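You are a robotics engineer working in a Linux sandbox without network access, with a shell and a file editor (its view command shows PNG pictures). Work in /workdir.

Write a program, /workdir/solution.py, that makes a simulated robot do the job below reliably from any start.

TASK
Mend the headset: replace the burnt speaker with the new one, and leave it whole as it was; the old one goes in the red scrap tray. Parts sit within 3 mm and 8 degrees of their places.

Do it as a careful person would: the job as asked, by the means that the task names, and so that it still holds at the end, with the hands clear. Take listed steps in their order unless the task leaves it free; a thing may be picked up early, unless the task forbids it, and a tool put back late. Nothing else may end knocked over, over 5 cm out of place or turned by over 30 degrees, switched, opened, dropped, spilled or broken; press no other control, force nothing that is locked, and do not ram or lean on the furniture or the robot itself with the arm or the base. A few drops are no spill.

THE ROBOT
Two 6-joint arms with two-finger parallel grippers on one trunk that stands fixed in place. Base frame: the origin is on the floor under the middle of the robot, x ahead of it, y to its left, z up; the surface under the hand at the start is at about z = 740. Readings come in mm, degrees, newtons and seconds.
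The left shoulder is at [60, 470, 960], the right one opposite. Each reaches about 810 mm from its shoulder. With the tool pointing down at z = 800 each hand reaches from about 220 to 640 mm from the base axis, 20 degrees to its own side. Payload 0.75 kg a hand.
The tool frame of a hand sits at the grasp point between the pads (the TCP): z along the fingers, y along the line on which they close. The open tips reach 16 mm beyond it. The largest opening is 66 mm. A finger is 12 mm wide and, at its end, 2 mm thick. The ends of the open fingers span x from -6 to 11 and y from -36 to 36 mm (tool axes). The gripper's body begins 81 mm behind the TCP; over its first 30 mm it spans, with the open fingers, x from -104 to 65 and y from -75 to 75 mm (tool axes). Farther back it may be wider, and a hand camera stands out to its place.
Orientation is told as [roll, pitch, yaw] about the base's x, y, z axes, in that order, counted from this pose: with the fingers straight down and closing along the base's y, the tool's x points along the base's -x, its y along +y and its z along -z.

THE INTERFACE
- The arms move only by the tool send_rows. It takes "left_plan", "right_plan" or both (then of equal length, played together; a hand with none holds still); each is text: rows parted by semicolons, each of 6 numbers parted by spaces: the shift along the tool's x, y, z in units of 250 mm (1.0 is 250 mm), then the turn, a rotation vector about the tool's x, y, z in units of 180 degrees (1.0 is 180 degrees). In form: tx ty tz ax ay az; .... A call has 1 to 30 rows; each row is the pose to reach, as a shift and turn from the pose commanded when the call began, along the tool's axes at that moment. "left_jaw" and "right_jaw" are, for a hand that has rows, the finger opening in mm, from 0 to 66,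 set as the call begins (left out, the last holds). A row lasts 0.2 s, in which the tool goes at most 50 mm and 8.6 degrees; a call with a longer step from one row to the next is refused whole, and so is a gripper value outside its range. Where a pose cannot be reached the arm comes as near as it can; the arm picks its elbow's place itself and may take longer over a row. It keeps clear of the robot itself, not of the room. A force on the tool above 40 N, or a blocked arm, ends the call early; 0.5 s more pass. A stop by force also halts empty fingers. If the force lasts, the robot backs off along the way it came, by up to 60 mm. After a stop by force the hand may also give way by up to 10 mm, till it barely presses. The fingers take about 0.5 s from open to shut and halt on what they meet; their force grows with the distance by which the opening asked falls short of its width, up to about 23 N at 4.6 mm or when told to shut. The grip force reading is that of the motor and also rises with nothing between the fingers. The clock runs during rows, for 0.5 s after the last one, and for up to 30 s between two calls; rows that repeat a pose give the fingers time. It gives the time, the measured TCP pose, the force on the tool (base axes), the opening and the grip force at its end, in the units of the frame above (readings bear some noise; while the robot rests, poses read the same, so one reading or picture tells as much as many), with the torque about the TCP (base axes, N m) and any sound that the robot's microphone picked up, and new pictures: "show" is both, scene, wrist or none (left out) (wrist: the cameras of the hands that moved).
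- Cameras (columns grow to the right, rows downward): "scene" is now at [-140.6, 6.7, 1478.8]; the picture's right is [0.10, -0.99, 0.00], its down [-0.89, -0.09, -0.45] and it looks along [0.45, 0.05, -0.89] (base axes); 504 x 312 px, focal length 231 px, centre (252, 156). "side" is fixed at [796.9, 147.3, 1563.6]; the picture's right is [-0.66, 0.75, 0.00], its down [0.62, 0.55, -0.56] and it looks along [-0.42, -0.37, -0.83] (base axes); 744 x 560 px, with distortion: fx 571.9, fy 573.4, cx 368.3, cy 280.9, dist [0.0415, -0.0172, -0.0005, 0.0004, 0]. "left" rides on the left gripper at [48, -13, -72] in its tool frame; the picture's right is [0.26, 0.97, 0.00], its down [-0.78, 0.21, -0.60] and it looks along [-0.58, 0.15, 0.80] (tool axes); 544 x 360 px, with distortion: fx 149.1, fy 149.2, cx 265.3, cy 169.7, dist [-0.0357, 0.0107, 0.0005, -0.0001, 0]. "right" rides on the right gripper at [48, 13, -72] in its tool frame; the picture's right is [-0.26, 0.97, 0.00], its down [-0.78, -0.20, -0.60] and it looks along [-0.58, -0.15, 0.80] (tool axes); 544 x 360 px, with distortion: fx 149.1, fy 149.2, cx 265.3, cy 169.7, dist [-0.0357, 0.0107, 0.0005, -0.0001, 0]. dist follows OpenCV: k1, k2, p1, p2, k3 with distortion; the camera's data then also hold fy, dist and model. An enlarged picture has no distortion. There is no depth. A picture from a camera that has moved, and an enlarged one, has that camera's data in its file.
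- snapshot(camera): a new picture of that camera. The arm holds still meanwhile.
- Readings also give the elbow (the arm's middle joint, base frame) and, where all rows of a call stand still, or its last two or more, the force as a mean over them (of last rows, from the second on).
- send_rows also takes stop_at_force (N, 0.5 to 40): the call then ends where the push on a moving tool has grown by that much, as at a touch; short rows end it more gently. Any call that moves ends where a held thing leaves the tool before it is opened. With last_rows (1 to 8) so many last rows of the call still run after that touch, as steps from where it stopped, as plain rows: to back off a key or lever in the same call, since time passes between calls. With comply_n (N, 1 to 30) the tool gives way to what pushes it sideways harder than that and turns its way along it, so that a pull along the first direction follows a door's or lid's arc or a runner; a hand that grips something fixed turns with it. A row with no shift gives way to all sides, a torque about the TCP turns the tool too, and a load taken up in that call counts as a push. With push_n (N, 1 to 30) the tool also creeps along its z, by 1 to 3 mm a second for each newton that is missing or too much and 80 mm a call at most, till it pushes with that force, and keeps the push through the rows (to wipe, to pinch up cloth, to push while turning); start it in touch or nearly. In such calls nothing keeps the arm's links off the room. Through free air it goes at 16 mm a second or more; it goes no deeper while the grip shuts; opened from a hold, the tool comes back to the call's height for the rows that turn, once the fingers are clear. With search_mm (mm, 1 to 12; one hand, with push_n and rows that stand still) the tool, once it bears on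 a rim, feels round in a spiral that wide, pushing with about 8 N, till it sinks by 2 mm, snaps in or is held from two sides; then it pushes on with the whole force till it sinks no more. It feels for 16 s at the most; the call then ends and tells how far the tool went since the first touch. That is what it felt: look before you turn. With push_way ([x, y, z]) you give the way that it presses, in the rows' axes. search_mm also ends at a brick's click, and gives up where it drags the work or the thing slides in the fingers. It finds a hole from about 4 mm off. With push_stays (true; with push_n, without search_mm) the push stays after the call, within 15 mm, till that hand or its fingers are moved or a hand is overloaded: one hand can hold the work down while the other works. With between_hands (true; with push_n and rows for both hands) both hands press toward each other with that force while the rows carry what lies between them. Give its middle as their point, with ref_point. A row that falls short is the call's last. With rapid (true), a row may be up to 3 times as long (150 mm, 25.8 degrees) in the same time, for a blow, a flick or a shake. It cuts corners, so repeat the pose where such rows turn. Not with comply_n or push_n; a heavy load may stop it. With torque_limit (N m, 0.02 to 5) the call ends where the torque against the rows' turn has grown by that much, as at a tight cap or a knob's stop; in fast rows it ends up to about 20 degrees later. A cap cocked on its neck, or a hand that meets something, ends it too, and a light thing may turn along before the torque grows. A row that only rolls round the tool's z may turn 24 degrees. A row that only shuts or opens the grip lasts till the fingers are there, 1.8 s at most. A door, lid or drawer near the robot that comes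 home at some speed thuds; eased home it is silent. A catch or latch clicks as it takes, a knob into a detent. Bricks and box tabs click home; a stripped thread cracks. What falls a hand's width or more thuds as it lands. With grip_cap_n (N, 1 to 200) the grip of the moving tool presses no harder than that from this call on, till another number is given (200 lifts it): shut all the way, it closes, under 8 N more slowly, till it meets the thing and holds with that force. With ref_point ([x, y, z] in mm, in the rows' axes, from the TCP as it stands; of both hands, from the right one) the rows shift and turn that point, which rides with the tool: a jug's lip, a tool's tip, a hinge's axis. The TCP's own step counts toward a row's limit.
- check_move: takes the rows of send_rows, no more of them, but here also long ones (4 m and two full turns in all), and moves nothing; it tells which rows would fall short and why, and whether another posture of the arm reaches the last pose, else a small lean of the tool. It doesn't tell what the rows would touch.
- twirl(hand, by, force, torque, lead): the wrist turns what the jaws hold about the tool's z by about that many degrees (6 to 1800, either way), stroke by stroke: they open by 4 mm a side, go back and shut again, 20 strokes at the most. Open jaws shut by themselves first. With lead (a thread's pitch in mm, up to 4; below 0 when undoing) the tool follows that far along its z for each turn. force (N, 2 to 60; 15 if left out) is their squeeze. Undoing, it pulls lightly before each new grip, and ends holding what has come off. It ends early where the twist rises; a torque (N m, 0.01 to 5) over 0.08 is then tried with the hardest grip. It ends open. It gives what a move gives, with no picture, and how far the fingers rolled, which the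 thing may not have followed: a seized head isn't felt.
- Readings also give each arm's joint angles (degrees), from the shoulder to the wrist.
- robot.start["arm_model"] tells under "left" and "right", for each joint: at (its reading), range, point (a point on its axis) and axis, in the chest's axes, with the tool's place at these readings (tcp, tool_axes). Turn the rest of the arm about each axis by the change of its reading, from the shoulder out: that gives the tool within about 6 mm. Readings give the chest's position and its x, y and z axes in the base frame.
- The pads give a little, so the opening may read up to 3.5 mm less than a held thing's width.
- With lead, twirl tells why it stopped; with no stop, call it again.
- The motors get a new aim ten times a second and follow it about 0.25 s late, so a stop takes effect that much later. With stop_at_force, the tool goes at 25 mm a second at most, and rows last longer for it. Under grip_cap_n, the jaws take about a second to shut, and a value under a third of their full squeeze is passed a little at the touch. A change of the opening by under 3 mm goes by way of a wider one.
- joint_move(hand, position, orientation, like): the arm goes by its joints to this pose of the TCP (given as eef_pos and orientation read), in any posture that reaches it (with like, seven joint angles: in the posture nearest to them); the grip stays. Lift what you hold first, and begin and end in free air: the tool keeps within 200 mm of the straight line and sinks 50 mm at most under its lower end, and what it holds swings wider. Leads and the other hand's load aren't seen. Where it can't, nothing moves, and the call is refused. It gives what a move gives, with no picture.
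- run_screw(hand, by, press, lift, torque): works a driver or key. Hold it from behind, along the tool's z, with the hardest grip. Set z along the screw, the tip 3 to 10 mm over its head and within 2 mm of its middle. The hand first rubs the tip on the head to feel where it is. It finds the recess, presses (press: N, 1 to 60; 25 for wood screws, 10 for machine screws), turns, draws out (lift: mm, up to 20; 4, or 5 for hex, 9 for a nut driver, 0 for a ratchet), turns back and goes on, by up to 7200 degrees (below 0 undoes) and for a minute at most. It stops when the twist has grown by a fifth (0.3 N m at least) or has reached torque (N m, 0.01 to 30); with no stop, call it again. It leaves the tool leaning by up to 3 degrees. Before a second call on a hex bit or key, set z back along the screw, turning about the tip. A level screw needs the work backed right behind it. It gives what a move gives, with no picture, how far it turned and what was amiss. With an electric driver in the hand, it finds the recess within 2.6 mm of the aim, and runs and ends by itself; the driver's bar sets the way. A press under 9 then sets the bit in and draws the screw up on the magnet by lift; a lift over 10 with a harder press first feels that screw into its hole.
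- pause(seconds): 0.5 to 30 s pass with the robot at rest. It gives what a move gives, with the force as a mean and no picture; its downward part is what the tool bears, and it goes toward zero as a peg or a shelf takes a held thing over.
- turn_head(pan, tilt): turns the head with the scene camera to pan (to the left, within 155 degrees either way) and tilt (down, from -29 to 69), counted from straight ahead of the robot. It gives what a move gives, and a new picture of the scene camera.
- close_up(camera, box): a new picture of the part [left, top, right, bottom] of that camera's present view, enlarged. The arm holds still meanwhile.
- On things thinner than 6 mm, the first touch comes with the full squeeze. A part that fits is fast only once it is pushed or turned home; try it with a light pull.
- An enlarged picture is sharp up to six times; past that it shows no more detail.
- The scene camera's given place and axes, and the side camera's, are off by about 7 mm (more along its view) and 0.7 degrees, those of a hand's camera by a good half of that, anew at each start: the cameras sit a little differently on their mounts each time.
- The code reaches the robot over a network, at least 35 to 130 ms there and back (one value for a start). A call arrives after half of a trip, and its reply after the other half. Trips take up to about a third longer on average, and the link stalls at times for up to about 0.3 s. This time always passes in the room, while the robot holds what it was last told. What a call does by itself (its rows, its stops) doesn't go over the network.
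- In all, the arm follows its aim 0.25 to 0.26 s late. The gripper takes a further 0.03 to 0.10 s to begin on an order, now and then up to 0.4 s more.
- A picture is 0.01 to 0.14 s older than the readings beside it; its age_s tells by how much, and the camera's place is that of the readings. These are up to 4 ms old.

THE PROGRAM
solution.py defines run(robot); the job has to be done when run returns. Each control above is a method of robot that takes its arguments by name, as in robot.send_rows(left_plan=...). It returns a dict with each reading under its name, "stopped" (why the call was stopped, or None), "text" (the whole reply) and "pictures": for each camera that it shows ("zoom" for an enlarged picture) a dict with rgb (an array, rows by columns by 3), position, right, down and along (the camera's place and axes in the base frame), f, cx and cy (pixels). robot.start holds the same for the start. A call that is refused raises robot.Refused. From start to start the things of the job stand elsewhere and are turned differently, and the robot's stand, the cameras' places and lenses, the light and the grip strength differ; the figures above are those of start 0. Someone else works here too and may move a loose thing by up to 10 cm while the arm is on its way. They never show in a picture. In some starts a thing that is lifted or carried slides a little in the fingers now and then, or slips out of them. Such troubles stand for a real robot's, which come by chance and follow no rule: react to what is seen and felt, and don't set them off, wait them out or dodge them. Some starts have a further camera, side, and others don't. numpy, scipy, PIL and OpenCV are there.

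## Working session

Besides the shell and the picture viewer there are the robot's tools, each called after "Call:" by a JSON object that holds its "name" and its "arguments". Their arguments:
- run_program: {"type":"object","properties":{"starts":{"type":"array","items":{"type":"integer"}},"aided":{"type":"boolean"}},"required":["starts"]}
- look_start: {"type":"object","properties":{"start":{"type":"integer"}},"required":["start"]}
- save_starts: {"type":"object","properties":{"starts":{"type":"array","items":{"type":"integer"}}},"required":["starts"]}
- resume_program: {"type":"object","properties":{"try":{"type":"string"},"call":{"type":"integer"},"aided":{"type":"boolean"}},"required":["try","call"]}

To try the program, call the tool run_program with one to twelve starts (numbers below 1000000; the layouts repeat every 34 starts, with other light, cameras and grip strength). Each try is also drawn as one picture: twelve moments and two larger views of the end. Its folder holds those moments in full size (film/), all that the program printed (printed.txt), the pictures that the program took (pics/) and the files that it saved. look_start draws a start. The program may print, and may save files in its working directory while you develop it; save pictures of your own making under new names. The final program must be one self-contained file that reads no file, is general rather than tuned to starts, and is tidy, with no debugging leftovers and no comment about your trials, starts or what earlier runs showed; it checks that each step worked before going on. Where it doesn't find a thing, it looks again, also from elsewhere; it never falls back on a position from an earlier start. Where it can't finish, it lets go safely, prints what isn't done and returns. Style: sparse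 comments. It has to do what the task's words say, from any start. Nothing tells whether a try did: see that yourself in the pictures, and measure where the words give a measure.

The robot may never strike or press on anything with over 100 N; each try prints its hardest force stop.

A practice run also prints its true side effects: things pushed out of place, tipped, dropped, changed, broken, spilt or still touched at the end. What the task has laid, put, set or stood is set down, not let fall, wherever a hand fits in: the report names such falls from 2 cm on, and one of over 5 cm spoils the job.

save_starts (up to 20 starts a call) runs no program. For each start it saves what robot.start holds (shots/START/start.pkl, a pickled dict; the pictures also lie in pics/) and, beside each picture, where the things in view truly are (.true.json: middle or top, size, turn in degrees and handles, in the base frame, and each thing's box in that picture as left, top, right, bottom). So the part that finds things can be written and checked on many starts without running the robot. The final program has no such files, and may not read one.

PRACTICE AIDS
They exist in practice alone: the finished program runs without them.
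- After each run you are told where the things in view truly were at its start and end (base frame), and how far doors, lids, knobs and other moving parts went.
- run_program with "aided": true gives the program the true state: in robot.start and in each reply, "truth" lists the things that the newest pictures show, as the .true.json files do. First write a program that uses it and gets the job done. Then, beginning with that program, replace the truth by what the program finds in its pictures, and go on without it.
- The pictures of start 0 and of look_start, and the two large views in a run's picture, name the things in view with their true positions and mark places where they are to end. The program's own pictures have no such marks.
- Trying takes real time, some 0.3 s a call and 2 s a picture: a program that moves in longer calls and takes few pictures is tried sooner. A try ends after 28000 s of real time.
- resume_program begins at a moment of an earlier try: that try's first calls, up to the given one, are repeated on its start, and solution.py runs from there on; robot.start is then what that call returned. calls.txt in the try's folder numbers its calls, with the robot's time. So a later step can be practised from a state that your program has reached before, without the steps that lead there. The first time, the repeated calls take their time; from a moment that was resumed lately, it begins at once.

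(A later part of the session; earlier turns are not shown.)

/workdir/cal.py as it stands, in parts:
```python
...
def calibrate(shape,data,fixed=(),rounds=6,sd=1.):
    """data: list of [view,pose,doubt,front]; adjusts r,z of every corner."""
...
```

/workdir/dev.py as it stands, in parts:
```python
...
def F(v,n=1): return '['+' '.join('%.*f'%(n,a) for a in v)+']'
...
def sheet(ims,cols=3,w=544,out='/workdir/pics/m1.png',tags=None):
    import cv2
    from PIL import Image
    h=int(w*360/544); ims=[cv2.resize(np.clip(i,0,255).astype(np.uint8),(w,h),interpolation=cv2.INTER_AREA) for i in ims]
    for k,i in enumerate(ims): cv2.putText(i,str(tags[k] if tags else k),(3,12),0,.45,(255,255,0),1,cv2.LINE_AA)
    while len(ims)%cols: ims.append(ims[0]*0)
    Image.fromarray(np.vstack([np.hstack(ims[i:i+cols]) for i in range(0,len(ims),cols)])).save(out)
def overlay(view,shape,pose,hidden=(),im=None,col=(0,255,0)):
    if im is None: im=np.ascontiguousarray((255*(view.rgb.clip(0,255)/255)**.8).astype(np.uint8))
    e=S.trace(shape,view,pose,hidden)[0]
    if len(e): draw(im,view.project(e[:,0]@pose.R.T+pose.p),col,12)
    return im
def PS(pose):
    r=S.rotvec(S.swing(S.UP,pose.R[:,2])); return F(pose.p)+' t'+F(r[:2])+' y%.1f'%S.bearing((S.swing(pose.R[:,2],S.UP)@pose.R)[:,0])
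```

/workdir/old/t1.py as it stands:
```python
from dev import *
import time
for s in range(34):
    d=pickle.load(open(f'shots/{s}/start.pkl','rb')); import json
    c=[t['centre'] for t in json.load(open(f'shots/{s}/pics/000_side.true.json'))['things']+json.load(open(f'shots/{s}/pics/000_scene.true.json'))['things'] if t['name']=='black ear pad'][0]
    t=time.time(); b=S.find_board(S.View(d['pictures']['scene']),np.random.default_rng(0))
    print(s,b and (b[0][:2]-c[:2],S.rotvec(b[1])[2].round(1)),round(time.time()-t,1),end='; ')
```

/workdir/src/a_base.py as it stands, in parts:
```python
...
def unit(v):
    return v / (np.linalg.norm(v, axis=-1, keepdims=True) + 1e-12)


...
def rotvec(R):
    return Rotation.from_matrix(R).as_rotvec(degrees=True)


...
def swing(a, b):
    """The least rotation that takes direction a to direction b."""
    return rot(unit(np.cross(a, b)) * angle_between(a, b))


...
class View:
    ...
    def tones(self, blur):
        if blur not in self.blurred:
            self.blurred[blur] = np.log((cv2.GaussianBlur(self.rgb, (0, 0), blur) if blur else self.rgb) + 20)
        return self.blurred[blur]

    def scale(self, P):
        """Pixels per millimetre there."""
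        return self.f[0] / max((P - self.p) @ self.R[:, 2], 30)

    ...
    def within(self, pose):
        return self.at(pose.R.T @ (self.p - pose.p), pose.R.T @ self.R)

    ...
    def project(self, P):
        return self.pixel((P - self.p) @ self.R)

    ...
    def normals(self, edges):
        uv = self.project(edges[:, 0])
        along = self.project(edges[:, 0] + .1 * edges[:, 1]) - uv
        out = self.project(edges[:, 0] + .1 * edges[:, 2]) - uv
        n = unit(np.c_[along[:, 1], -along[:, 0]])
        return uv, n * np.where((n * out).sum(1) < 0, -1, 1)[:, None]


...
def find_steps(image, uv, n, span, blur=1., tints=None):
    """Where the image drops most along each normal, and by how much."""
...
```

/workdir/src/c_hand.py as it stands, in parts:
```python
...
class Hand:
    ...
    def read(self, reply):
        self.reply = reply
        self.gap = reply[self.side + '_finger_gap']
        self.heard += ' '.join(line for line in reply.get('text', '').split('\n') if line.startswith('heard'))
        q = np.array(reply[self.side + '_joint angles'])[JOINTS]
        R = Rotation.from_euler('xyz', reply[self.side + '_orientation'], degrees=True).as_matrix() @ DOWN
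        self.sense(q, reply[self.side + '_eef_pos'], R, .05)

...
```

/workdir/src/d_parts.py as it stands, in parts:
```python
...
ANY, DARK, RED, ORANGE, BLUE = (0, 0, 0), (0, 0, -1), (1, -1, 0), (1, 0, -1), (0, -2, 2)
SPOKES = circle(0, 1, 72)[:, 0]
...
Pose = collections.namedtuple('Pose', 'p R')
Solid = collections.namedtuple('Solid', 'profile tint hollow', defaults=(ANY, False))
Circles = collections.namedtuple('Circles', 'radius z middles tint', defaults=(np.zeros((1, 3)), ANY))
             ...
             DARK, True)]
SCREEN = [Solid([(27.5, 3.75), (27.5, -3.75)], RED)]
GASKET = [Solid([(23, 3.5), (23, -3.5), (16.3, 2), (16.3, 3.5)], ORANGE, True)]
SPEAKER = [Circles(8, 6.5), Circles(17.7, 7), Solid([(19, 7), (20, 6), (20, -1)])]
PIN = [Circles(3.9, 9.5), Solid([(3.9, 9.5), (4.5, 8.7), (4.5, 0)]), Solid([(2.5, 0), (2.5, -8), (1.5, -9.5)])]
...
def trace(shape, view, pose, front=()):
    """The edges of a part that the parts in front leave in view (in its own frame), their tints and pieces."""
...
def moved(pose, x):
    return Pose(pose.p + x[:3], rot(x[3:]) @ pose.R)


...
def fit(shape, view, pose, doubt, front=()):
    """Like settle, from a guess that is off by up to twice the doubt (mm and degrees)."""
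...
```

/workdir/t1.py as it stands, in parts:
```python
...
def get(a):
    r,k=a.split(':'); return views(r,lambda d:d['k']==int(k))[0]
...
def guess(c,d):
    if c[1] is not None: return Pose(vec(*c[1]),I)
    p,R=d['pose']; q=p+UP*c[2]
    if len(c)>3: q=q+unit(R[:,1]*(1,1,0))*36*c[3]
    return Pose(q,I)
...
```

View /workdir/pics/m1.png

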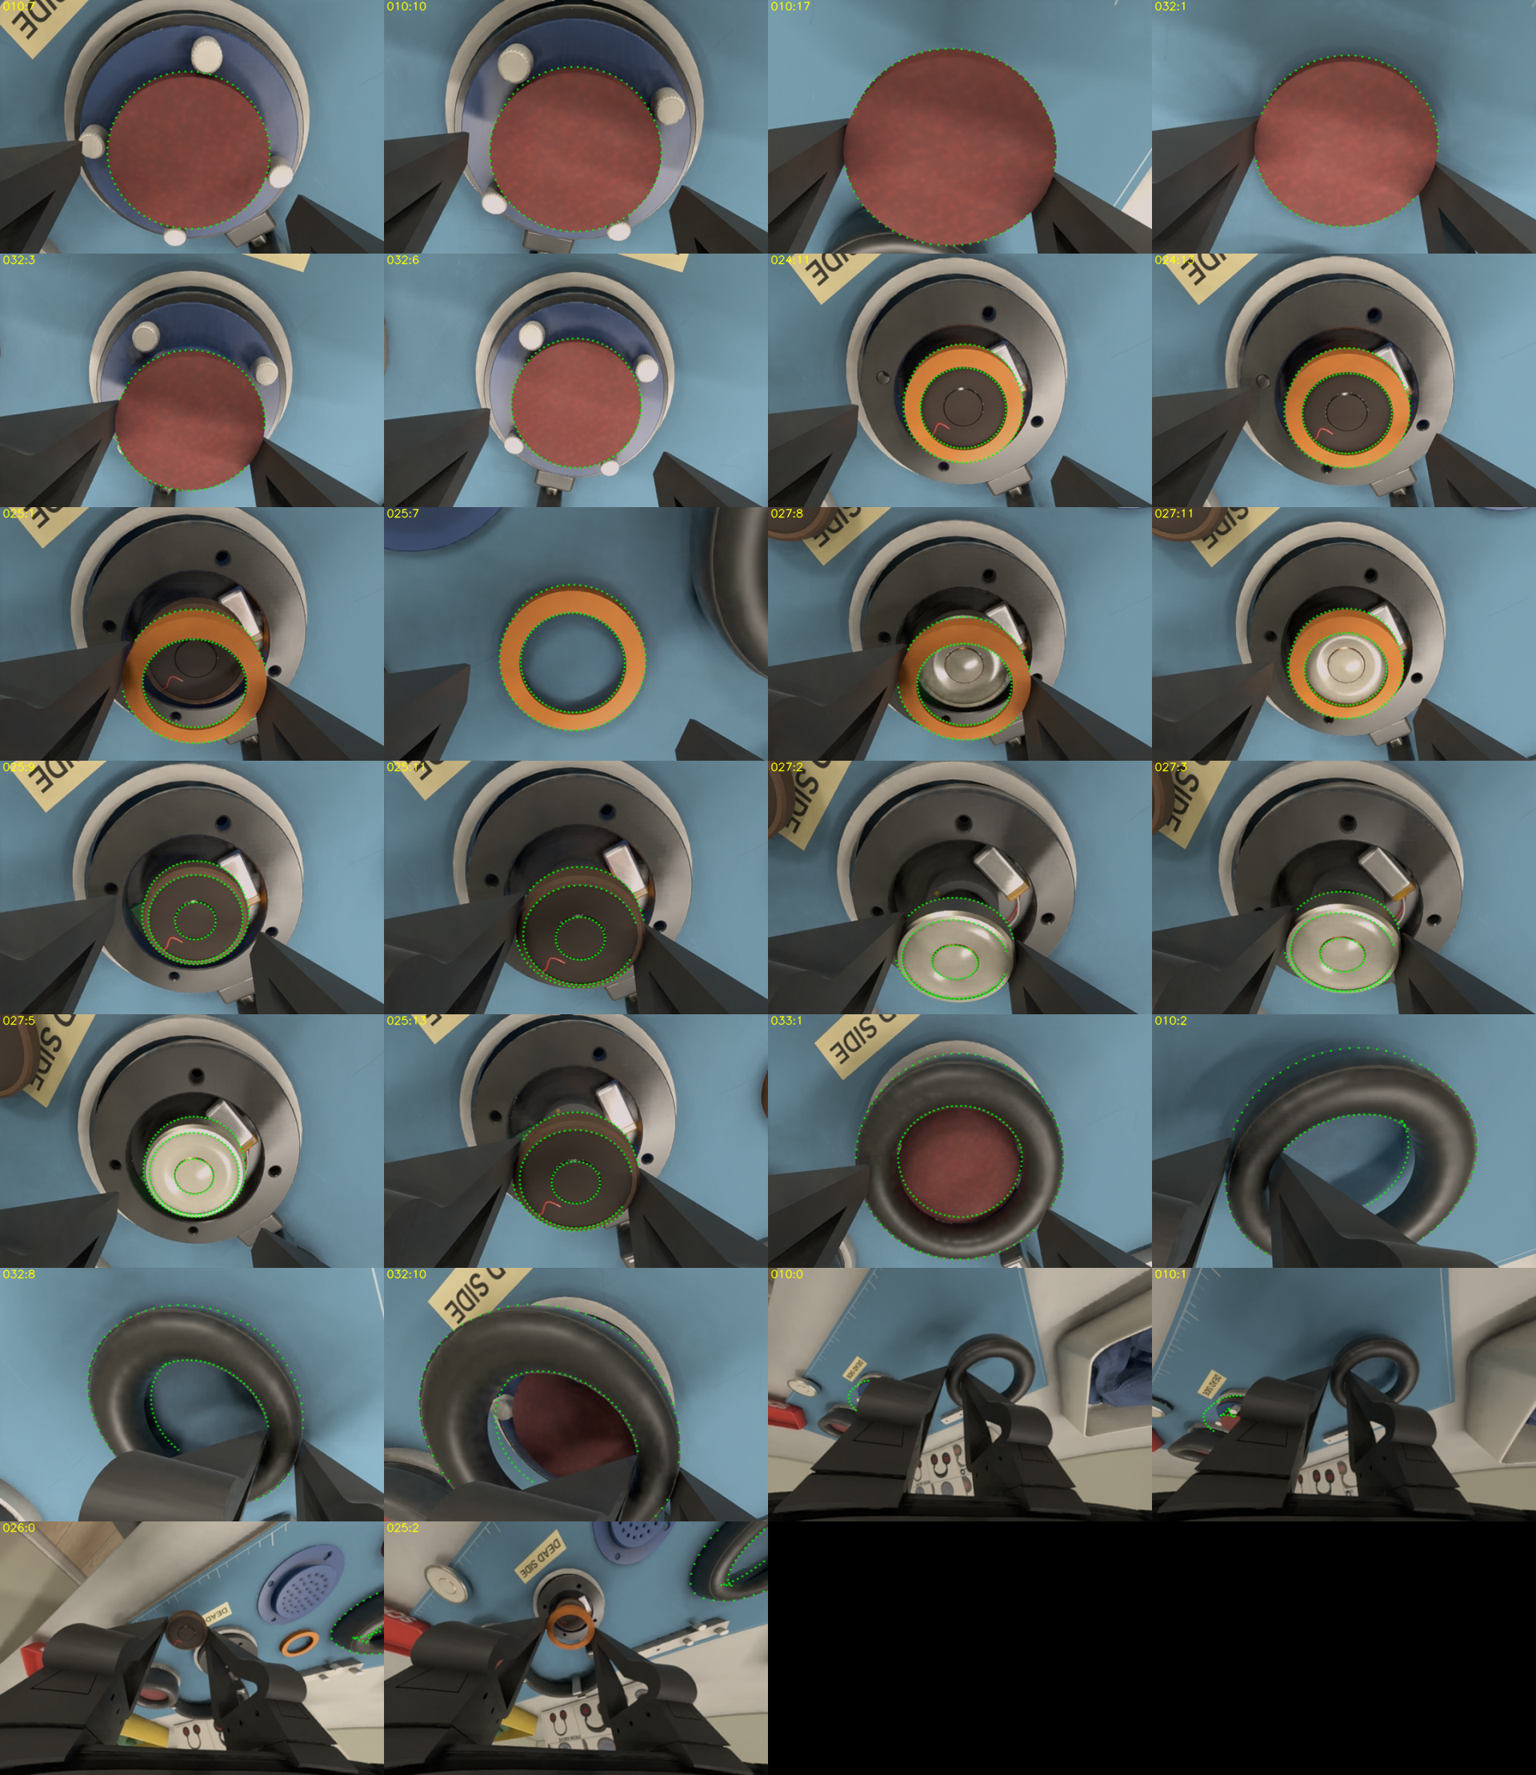

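```bash
cd /workdir && python3 - <<'E'
s=open('/workdir/src/d_parts.py').read()
s=s.replace('''SCREEN = [Solid([(27.5, 3.75), (27.5, -3.75)], RED)]
GASKET = [Solid([(23, 3.5), (23, -3.5), (16.3, 2), (16.3, 3.5)], ORANGE, True)]
SPEAKER = [Circles(8, 6.5), Circles(17.7, 7), Solid([(19, 7), (20, 6), (20, -1)])]''','''SCREEN = [Solid([(27.5, 3.5), (27.5, -3.3)], RED)]
GASKET = [Solid([(23, 3.5), (22.9, -3.6), (16.5, 2.5), (16.5, 3.4)], ORANGE, True)]
SPEAKER = [Circles(7.55, 6.6), Circles(17.4, 7), Solid([(18.2, 6.55), (20, 5.3), (19.9, -.9)])]''')
open('/workdir/src/d_parts.py','w').write(s)
E
cat > t3.py <<'E'
from t1 import *
from scipy.optimize import minimize
cs=[('033:1',(0,0,785)),('010:2',None,0,1),('032:8',None,1,-1),('032:10',None,1,-1),('032:11',None,1,-1),('010:1',None,0,1),('025:2',(39,187,765)),('025:6',(39,187,765)),('032:7',(39,187,765))]
D=[(get(c[0]),c) for c in cs]
def mk(r0,a,b,e): return [Solid([(r0+a*np.sign(c)*abs(c)**e,13-b+b*np.sign(s)*abs(s)**e) for c,s,_ in SPOKES[::2]],DARK,True)]
db=(3,3,2,3,3,.1)
for b in (7,8,9,10,11):
  for e in (.7,1.):
    for a in (7.5,8,8.5):
        sh=mk(44-a,a,b,e); q=[fit(sh,d['view'],guess(c,d),db)[1] for d,c in D[:5]]
        print(b,e,a,F(q,2),'%.2f'%np.mean(q))
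E
python3 t3.py | sort -k9 -n | tail -6
```

```text
10 0.7 7.5 [0.56 0.48 0.58 0.58 0.52] 0.54
8 0.7 7.5 [0.51 0.60 0.62 0.54 0.42] 0.54
10 1.0 8 [0.50 0.66 0.47 0.60 0.50] 0.55
11 0.7 7.5 [0.61 0.47 0.56 0.62 0.49] 0.55
7 0.7 7.5 [0.52 0.59 0.63 0.55 0.47] 0.55
9 0.7 7.5 [0.58 0.62 0.57 0.63 0.44] 0.57
```

```bash
cd /workdir && cat > t3b.py <<'E'
from t1 import *
from scipy.optimize import least_squares
cs=[('033:1',(0,0,785)),('010:2',None,0,1),('032:8',None,1,-1),('032:10',None,1,-1),('032:11',None,1,-1),('025:2',(39,187,765)),('025:6',(39,187,765)),('032:7',(39,187,765))]
D=[(get(c[0]),c) for c in cs]
def mk(ro,ri,b,e,top=13): return [Solid([((ro+ri)/2+(ro-ri)/2*np.sign(c)*abs(c)**e,top-b+b*np.sign(s)*abs(s)**e) for c,s,_ in SPOKES[::2]],DARK,True)]
db=(3,3,2,3,3,.1)
par=vec(44,28.5,9,.8); poses=[fit(mk(*par),d['view'],guess(c,d),db)[0] for d,c in D]
for it,span in enumerate((2.5,2,1.5,1,.7,.7)):
    obs=[]
    for (d,c),pose in zip(D,poses):
        v=d['view']; e,t,_=trace(mk(*par),v,pose); uv,n=v.within(pose).normals(e); seen,drop=find_steps(v.tones(0),uv,n,max(2,span*v.scale(pose.p)),1,t); ok=drop>.1
        obs.append((e[ok],seen[ok],n[ok]))
    def res(x):
        pr=np.array(mk(*x[:4])[0].profile); out=[]
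        for k,((d,c),pose,(e,seen,n)) in enumerate(zip(D,poses,obs)):
            loc=d['view'].within(moved(pose,x[4+6*k:10+6*k])); u=unit(e[:,0]*(1,1,0))
            P=u[:,None]*pr[None,:,:1]+UP*pr[None,:,1:]
            out.append(((loc.project(P)-seen[:,None])*n[:,None]).sum(-1).max(1)); out.append(x[4+6*k:10+6*k]/vec(*db))
        return np.r_[np.concatenate(out),(x[0]-44)*100]
    r=least_squares(res,np.r_[par,np.zeros(6*len(D))],loss='cauchy',f_scale=1.5,max_nfev=15); par=r.x[:4]; poses=[moved(p,r.x[4+6*k:10+6*k]) for k,p in enumerate(poses)]; print(par)
ims=[]
for d,c in D:
    pose,q=fit(mk(*par),d['view'],guess(c,d),db); print(c[0],F(guess(c,d).p),PS(pose),'%.2f'%q); ims.append(overlay(d['view'],mk(*par),pose))
sheet(ims,4,440)
E
python3 t3b.py
```

```text
[44.   28.58  7.65  0.46]
[44.   28.63  7.27  0.38]
[44.   28.64  7.08  0.36]
[44.   28.65  7.03  0.36]
[44.   28.69  6.96  0.33]
[44.   28.73  6.83  0.31]
033:1 [0.0 0.0 785.0] [0.1 -0.4 780.6] t[0.4 -1.0] y-0.0 0.67
010:2 [39.4 190.2 776.5] [40.2 189.5 772.2] t[0.6 0.3] y-0.0 0.67
032:8 [40.6 190.0 765.7] [40.9 190.5 762.1] t[-0.2 -0.6] y0.0 0.49
032:10 [1.2 -0.6 803.7] [1.3 -0.4 801.0] t[-1.8 -0.4] y0.0 0.74
032:11 [0.6 -0.4 784.0] [0.5 0.2 780.0] t[-0.6 1.3] y-0.0 0.58
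025:2 [39.0 187.0 765.0] [38.1 185.7 763.9] t[-1.6 1.7] y-0.0 0.54
025:6 [39.0 187.0 765.0] [40.7 188.9 761.1] t[0.4 -0.7] y-0.0 0.69
032:7 [39.0 187.0 765.0] [39.7 189.0 761.4] t[-1.5 0.2] y0.0 0.72
```

View /workdir/pics/m1.png

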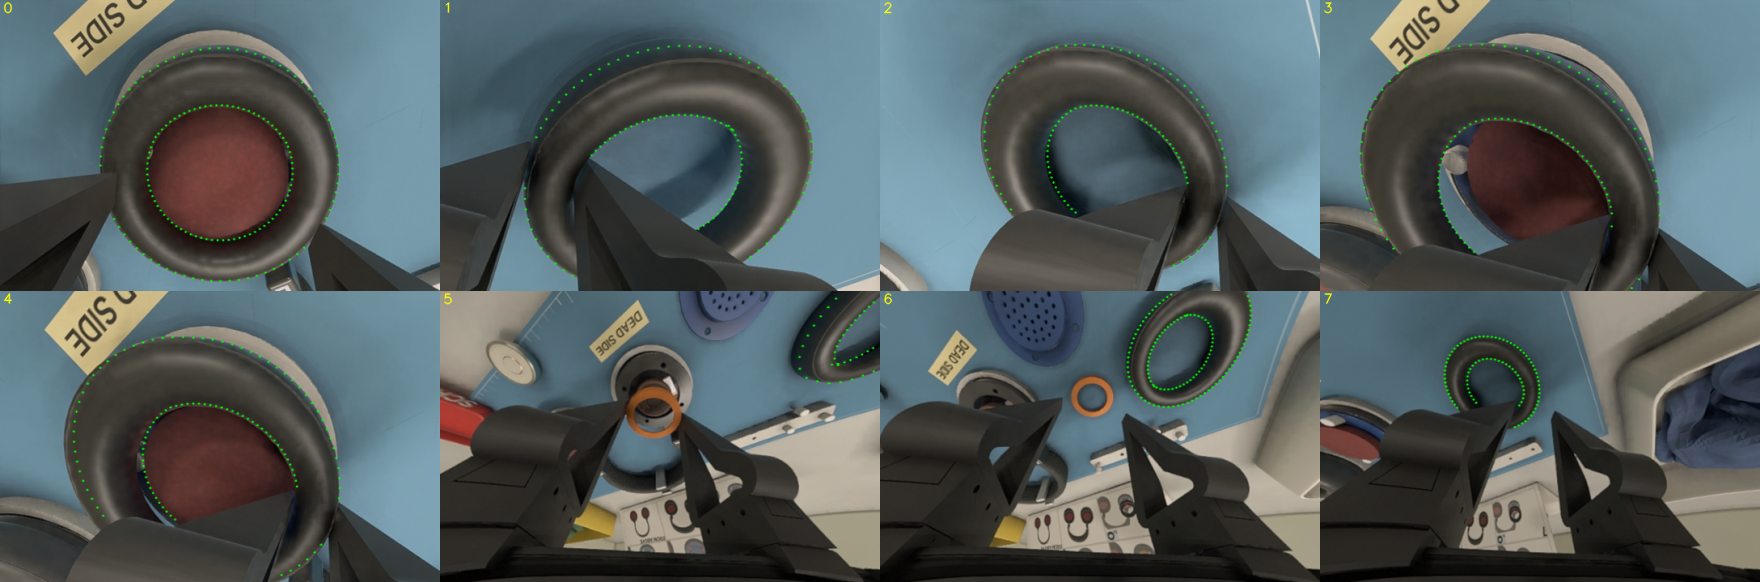

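```bash
cd /workdir && cat > t3b.py <<'E'
from t1 import *
from scipy.optimize import least_squares
cs=[('033:1',(0,0,785)),('010:2',None,3,1),('032:8',None,3,-1),('032:10',None,3,-1),('032:11',None,3,-1),('025:2',(39,187,765)),('025:6',(39,187,765)),('032:7',(39,187,765))]
D=[(get(c[0]),c) for c in cs]
def mk(ro,ri,b,e,b2,e2,top=13): return [Solid([((ro+ri)/2+(ro-ri)/2*np.sign(c)*abs(c)**(e if s>0 else e2),top-b+(b*s**e if s>0 else -b2*abs(s)**e2)) for c,s,_ in SPOKES[::2]],ANY,True)]
db=(3,3,2,3,3,.1)
for p0 in (vec(44,28.5,7,1,7,1),vec(44,28,11,1,6,1)):
  par=p0; poses=[fit(mk(*par),d['view'],guess(c,d),db)[0] for d,c in D]
  for it,span in enumerate((3,2.5,2,1.5,1,.7,.7)):
    obs=[]
    for (d,c),pose in zip(D,poses):
        v=d['view']; e,t,_=trace(mk(*par),v,pose); uv,n=v.within(pose).normals(e); seen,drop=find_steps(v.tones(0),uv,n,max(2,span*v.scale(pose.p)),1,t); ok=drop>.1
        obs.append((e[ok],seen[ok],n[ok]))
    def res(x):
        pr=np.array(mk(*x[:6])[0].profile); out=[]
        for k,((d,c),pose,(e,seen,n)) in enumerate(zip(D,poses,obs)):
            loc=d['view'].within(moved(pose,x[6+6*k:12+6*k])); u=unit(e[:,0]*(1,1,0))
            P=u[:,None]*pr[None,:,:1]+UP*pr[None,:,1:]
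            out.append(((loc.project(P)-seen[:,None])*n[:,None]).sum(-1).max(1)); out.append(x[6+6*k:12+6*k]/vec(*db))
        return np.r_[np.concatenate(out),(x[0]-44)*100]
    r=least_squares(res,np.r_[par,np.zeros(6*len(D))],loss='cauchy',f_scale=1.5,max_nfev=15); par=r.x[:6]; poses=[moved(p,r.x[6+6*k:12+6*k]) for k,p in enumerate(poses)]
  print(par)
  ims=[]
  for d,c in D:
    pose,q=fit(mk(*par),d['view'],guess(c,d),db); print(c[0],F(guess(c,d).p),PS(pose),'%.2f'%q); ims.append(overlay(d['view'],mk(*par),pose))
sheet(ims,4,440)
E
python3 t3b.py
```

```text
[ 44.    28.07  12.48   0.49   5.22 103.06]
033:1 [0.0 0.0 785.0] [-0.2 -0.3 783.4] t[1.2 0.4] y0.0 0.68
010:2 [39.4 190.2 779.5] [39.3 189.7 774.6] t[0.8 1.1] y0.0 0.68
032:8 [40.6 190.0 767.7] [40.5 190.4 765.2] t[0.2 -0.3] y-0.0 0.71
032:10 [1.2 -0.6 805.7] [1.1 -0.3 803.2] t[-0.2 0.4] y-0.0 0.83
032:11 [0.6 -0.4 786.0] [0.8 0.4 786.5] t[-3.2 -0.0] y0.0 0.69
025:2 [39.0 187.0 765.0] [38.9 187.4 765.0] t[0.5 0.4] y0.0 0.66
025:6 [39.0 187.0 765.0] [40.5 188.8 763.0] t[0.5 -0.9] y-0.0 0.75
032:7 [39.0 187.0 765.0] [39.6 189.2 763.5] t[-2.3 -0.3] y-0.0 0.76
[43.96 28.   10.93  0.87  3.38  0.  ]
033:1 [0.0 0.0 785.0] [-0.3 -0.3 785.7] t[1.4 0.8] y0.0 0.72
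010:2 [39.4 190.2 779.5] [39.4 189.6 776.8] t[0.7 1.1] y0.0 0.58
032:8 [40.6 190.0 767.7] [40.4 190.3 767.3] t[0.5 -0.7] y0.0 0.65
032:10 [1.2 -0.6 805.7] [1.1 -0.2 805.4] t[0.3 0.4] y0.0 0.82
032:11 [0.6 -0.4 786.0] [0.6 0.4 787.8] t[-2.9 1.5] y-0.0 0.66
025:2 [39.0 187.0 765.0] [40.0 188.8 765.2] t[0.1 -0.7] y0.0 0.70
025:6 [39.0 187.0 765.0] [40.4 188.7 765.1] t[0.2 -0.4] y0.0 0.74
032:7 [39.0 187.0 765.0] [39.5 189.3 765.8] t[-2.2 -0.1] y-0.0 0.78/workdir/t3b.py:5: RuntimeWarning: divide by zero encountered in scalar power
  def mk(ro,ri,b,e,b2,e2,top=13): return [Solid([((ro+ri)/2+(ro-ri)/2*np.sign(c)*abs(c)**(e if s>0 else e2),top-b+(b*s**e if s>0 else -b2*abs(s)**e2)) for c,s,_ in SPOKES[::2]],ANY,True)]
/workdir/t3b.py:18: RuntimeWarning: invalid value encountered in multiply
  P=u[:,None]*pr[None,:,:1]+UP*pr[None,:,1:]
```

View /workdir/pics/m1.png

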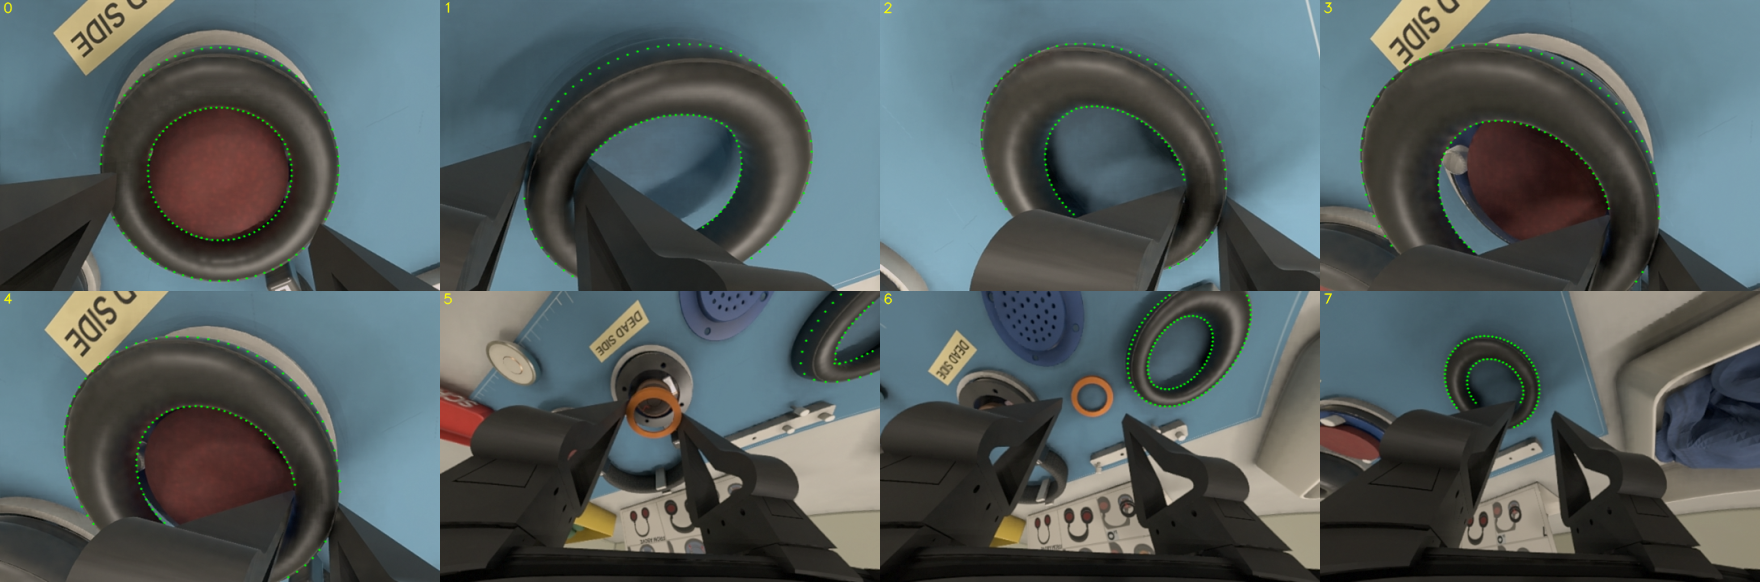

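```bash
cd /workdir && sed -i 's/for p0 in (vec(44,28.5,7,1,7,1),vec(44,28,11,1,6,1)):/for p0 in (vec(41,27,9,1,9,1),vec(40,26,8,1,8,1)):/; s/(x\[0\]-44)\*100\]/(x[5]-x[3])*100,(x[4]-x[2])*10,poses[6].p[2]+x[6+36+2]-765,poses[7].p[2]+x[6+42+2]-765]/' t3b.py && python3 t3b.py
```

```text
[39.74 25.43  5.79  0.3   5.79  0.3 ]
033:1 [0.0 0.0 785.0] [-3.0 1.9 790.6] t[-1.1 1.8] y0.0 0.57
010:2 [39.4 190.2 779.5] [33.4 190.3 780.2] t[0.9 -0.7] y-0.0 0.60
032:8 [40.6 190.0 767.7] [38.8 194.8 770.7] t[-1.5 -1.2] y-0.0 0.65
032:10 [1.2 -0.6 805.7] [-0.5 4.2 808.7] t[-1.9 -0.0] y0.0 0.81
032:11 [0.6 -0.4 786.0] [-1.5 5.2 787.5] t[0.8 2.0] y-0.0 0.63
025:2 [39.0 187.0 765.0] [39.5 182.4 764.9] t[-0.6 -2.8] y-0.0 0.63
025:6 [39.0 187.0 765.0] [37.8 185.6 769.8] t[-0.7 -0.0] y-0.0 0.64
032:7 [39.0 187.0 765.0] [38.3 188.7 766.2] t[0.9 2.5] y0.0 0.61
[39.21 25.57  4.68  0.    4.68  0.  ]
033:1 [0.0 0.0 785.0] [-2.9 1.9 790.2] t[-0.3 2.4] y0.0 0.51
010:2 [39.4 190.2 779.5] [32.9 190.3 779.7] t[0.8 -0.5] y-0.0 0.68
032:8 [40.6 190.0 767.7] [38.8 195.1 770.2] t[-1.4 -1.1] y-0.0 0.69
032:10 [1.2 -0.6 805.7] [-0.5 4.6 808.4] t[-1.6 -0.2] y0.0 0.75
032:11 [0.6 -0.4 786.0] [-1.9 5.6 788.0] t[-0.0 2.8] y0.0 0.60
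025:2 [39.0 187.0 765.0] [39.9 181.7 763.8] t[-1.7 -3.1] y-0.0 0.60
025:6 [39.0 187.0 765.0] [37.6 185.1 769.4] t[-0.3 0.3] y-0.0 0.63
032:7 [39.0 187.0 765.0] [36.4 186.6 762.1] t[0.5 -2.6] y0.0 0.57/workdir/t3b.py:5: RuntimeWarning: divide by zero encountered in scalar power
  def mk(ro,ri,b,e,b2,e2,top=13): return [Solid([((ro+ri)/2+(ro-ri)/2*np.sign(c)*abs(c)**(e if s>0 else e2),top-b+(b*s**e if s>0 else -b2*abs(s)**e2)) for c,s,_ in SPOKES[::2]],ANY,True)]
/workdir/t3b.py:18: RuntimeWarning: invalid value encountered in multiply
  P=u[:,None]*pr[None,:,:1]+UP*pr[None,:,1:]
```

View /workdir/pics/m1.png

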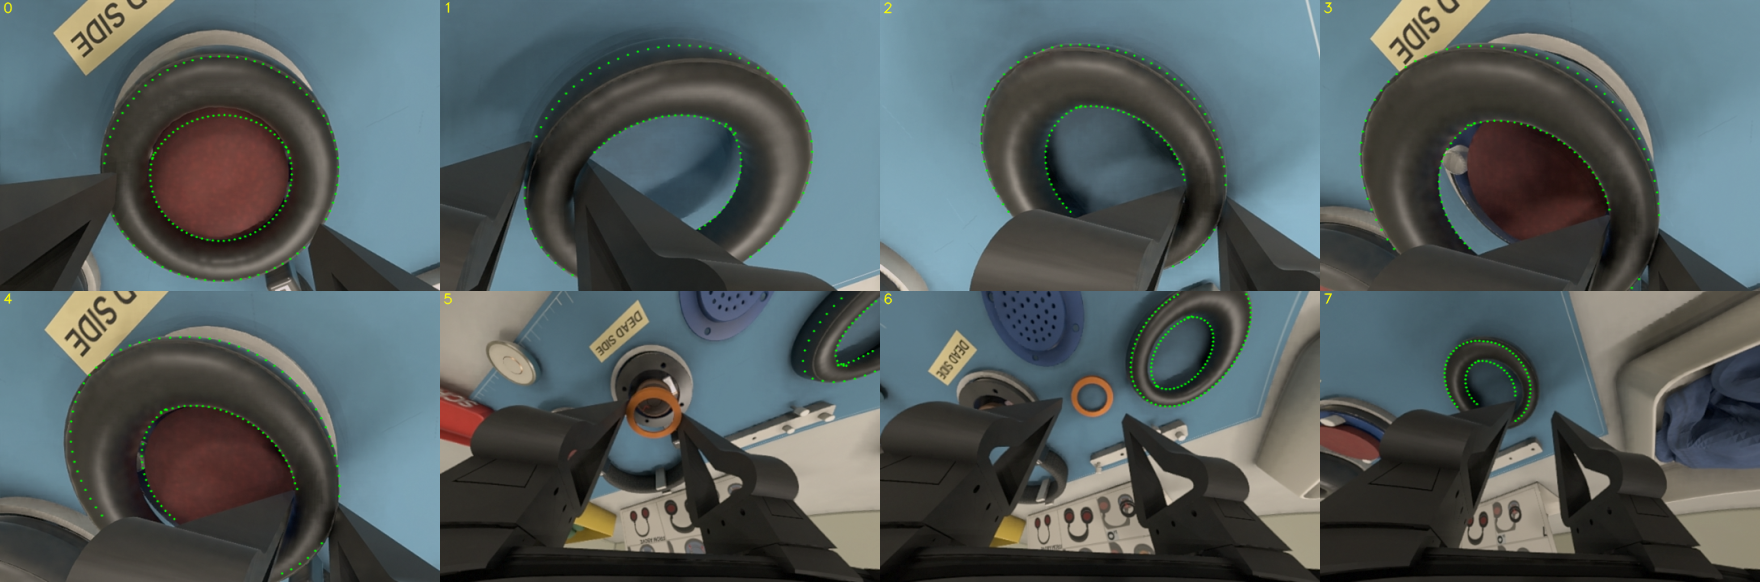

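```bash
cd /workdir && sed -i 's/for p0 in (vec(41,27,9,1,9,1),vec(40,26,8,1,8,1)):/for p0 in (vec(44,28,12,.8,12,.8),vec(44,28,10,.9,13,.4)):/; s/(x\[5\]-x\[3\])\*100,(x\[4\]-x\[2\])\*10,/(x[0]-44)*100,(x[5]-.6)*3,(x[4]+x[2]-25)*.5,/; s/enumerate((3,2.5,2,1.5,1,.7,.7))/enumerate((1.5,1,.7,.7,.5))/' t3b.py && python3 t3b.py
```

```text
[44.   28.01 13.41  0.68 14.53  1.4 ]
033:1 [0.0 0.0 785.0] [-0.2 -0.3 785.4] t[1.4 0.7] y-0.0 0.66
010:2 [39.4 190.2 779.5] [39.3 189.4 775.9] t[0.2 1.6] y0.0 0.54
032:8 [40.6 190.0 767.7] [40.3 190.3 766.8] t[0.5 -0.7] y0.0 0.62
032:10 [1.2 -0.6 805.7] [1.0 -0.2 804.7] t[0.5 0.9] y-0.0 0.62
032:11 [0.6 -0.4 786.0] [0.7 0.6 787.8] t[-2.0 1.0] y-0.0 0.62
025:2 [39.0 187.0 765.0] [39.3 187.6 765.2] t[-0.6 -0.1] y-0.0 0.69
025:6 [39.0 187.0 765.0] [40.5 188.6 764.5] t[0.2 -0.2] y-0.0 0.65
032:7 [39.0 187.0 765.0] [39.5 189.4 765.3] t[-1.4 0.1] y-0.0 0.76
[44.   27.91 14.75  0.62  4.4   0.  ]
033:1 [0.0 0.0 785.0] [-0.4 -0.2 785.3] t[1.8 0.8] y-0.0 0.64
010:2 [39.4 190.2 779.5] [39.0 189.5 776.0] t[0.7 1.8] y-0.0 0.71
032:8 [40.6 190.0 767.7] [40.3 190.9 766.9] t[1.6 0.2] y-0.0 0.65
032:10 [1.2 -0.6 805.7] [0.5 -0.8 802.2] t[0.1 3.7] y0.0 0.65
032:11 [0.6 -0.4 786.0] [0.5 0.2 787.0] t[-2.9 0.9] y-0.0 0.82
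025:2 [39.0 187.0 765.0] [39.2 187.6 765.2] t[-0.6 -0.4] y0.0 0.65
025:6 [39.0 187.0 765.0] [39.7 187.9 765.6] t[-0.7 0.1] y0.0 0.69
032:7 [39.0 187.0 765.0] [39.6 189.2 764.9] t[-1.9 -0.4] y0.0 0.80/workdir/t3b.py:5: RuntimeWarning: divide by zero encountered in scalar power
  def mk(ro,ri,b,e,b2,e2,top=13): return [Solid([((ro+ri)/2+(ro-ri)/2*np.sign(c)*abs(c)**(e if s>0 else e2),top-b+(b*s**e if s>0 else -b2*abs(s)**e2)) for c,s,_ in SPOKES[::2]],ANY,True)]
/workdir/t3b.py:18: RuntimeWarning: invalid value encountered in multiply
  P=u[:,None]*pr[None,:,:1]+UP*pr[None,:,1:]
```

```bash
cd /workdir && python3 - <<'E'
s=open('/workdir/src/d_parts.py').read()
a=s.index('PAD = ['); b=s.index('SCREEN = [')
s=s[:a]+'''PAD = [Solid(np.sign(SPOKES[::2, :2]) * abs(SPOKES[::2, :2]) ** .7 * (8, 12.5) + (36, .5), ANY, True)]
'''+s[b:]
s=s.replace("CUP = [","HOLE = [Circles(2.7, -1), Circles(3.7, 0)]\nCUP = [")
open('/workdir/src/d_parts.py','w').write(s)
E
cat > t4.py <<'E'
from cal import *
hand=['022:1','022:3','022:7','022:10','023:4','023:11','023:13','031:1','031:2','031:4','031:5','028:12','028:14']
seat=[('023:2',(23,23,771.5)),('023:9',(-23,23,771.5)),('031:9',(-23,23,771.5)),('031:6',(-23,23,777)),('023:16',(23,-23,771.5)),('010:23',(-23,23,772)),('010:24',(23,23,772))]
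data=[];names=[];G=[]
for a in hand:
    d=get(a); p,R=d['pose']; v=d['view']; g=Pose(p-UP*1.5,I)
    gh=Pose(R.T@(g.p-p),R.T); vh=v.within(Pose(p,R)); db=(2,.4,2,2,6,.1)
    pose,q=fit(PIN,vh,gh,db); data.append([vh,pose,db,()]); names.append(a); G.append(gh)
for a,P in seat:
    d=get(a); v=d['view']; db=(2,2,2,3,3,.1); g=Pose(vec(*P),I)
    pose,q=fit(PIN[:2],v,g,db); data.append([v,pose,db,()]); names.append(a); G.append(g)
sh=calibrate(PIN,data,[(1,1,0),(0,0,1)],sd=.3)
ims=[]
for a,dd,g in zip(names,data,G):
    s=sh if a in hand else sh[:2]
    pose,q=fit(s,dd[0],g,dd[2]); print(a,F(g.p),F(pose.p),F(rotvec(swing(g.R[:,2],pose.R[:,2]))),'%.2f'%q)
    im=overlay(dd[0],s,pose); u,w=dd[0].project(pose.p).astype(int); u=np.clip(u,136,408); w=np.clip(w,90,270); ims.append(im[w-90:w+90,u-136:u+136])
sheet(ims,5,380,tags=names)
E
python3 t4.py | sed 's/np.float64//g'
```

```text
   ('circ', (4.4), (9.5))
   [[4.09, 9.81], [4.5, 9.19], [4.57, 0.71]]
   [[2.13, 0.02], [2.03, -6.61], [0.68, -8.46]]
022:1 [0.0 0.0 1.5] [-0.6 0.2 2.0] [1.4 2.7 -0.0] 0.75
022:3 [0.0 0.0 1.5] [-2.5 0.6 5.5] [1.1 8.6 -0.0] 0.89
022:7 [0.0 0.0 1.5] [-2.7 0.6 5.9] [1.3 8.4 -0.0] 0.82
022:10 [-0.0 -0.0 1.5] [-2.6 0.6 5.6] [1.3 8.8 0.0] 0.82
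023:4 [0.0 -0.0 1.5] [1.4 0.7 6.0] [-1.0 2.1 0.0] 0.92
023:11 [-0.0 -0.0 1.5] [0.1 0.2 3.7] [1.2 1.0 0.0] 0.82
023:13 [0.0 -0.0 1.5] [-0.7 0.4 5.3] [1.0 3.3 -0.0] 0.89
031:1 [0.5 -0.0 1.4] [-0.3 0.4 3.9] [-0.4 -1.5 0.1] 0.76
031:2 [0.5 -0.0 1.4] [-0.0 0.5 4.2] [0.8 6.6 -0.2] 0.97
031:4 [0.5 -0.0 1.4] [0.6 0.4 3.0] [1.8 5.6 -0.6] 0.90
031:5 [0.5 -0.0 1.4] [0.0 0.5 3.3] [-1.1 -0.8 0.4] 0.88
028:12 [0.5 0.0 1.4] [1.0 0.5 5.0] [1.4 4.7 -0.5] 0.94
028:14 [0.5 0.0 1.4] [1.3 0.5 4.6] [1.6 5.4 -0.6] 0.92
023:2 [23.0 23.0 771.5] [22.8 22.8 772.4] [3.3 -1.9 0.0] 0.94
023:9 [-23.0 23.0 771.5] [-23.0 23.0 771.5] [0.0 0.0 0.0] 0.00
031:9 [-23.0 23.0 771.5] [-23.3 22.5 771.5] [1.6 -1.5 0.0] 0.92
031:6 [-23.0 23.0 777.0] [-22.3 22.7 776.8] [0.3 1.5 0.0] 0.85
023:16 [23.0 -23.0 771.5] [24.8 -23.4 771.2] [-0.7 -2.5 0.0] 0.76
010:23 [-23.0 23.0 772.0] [-23.4 23.2 772.9] [0.6 -0.1 0.0] 0.91
010:24 [23.0 23.0 772.0] [23.8 23.0 772.4] [-0.5 -3.5 0.0] 0.94
```

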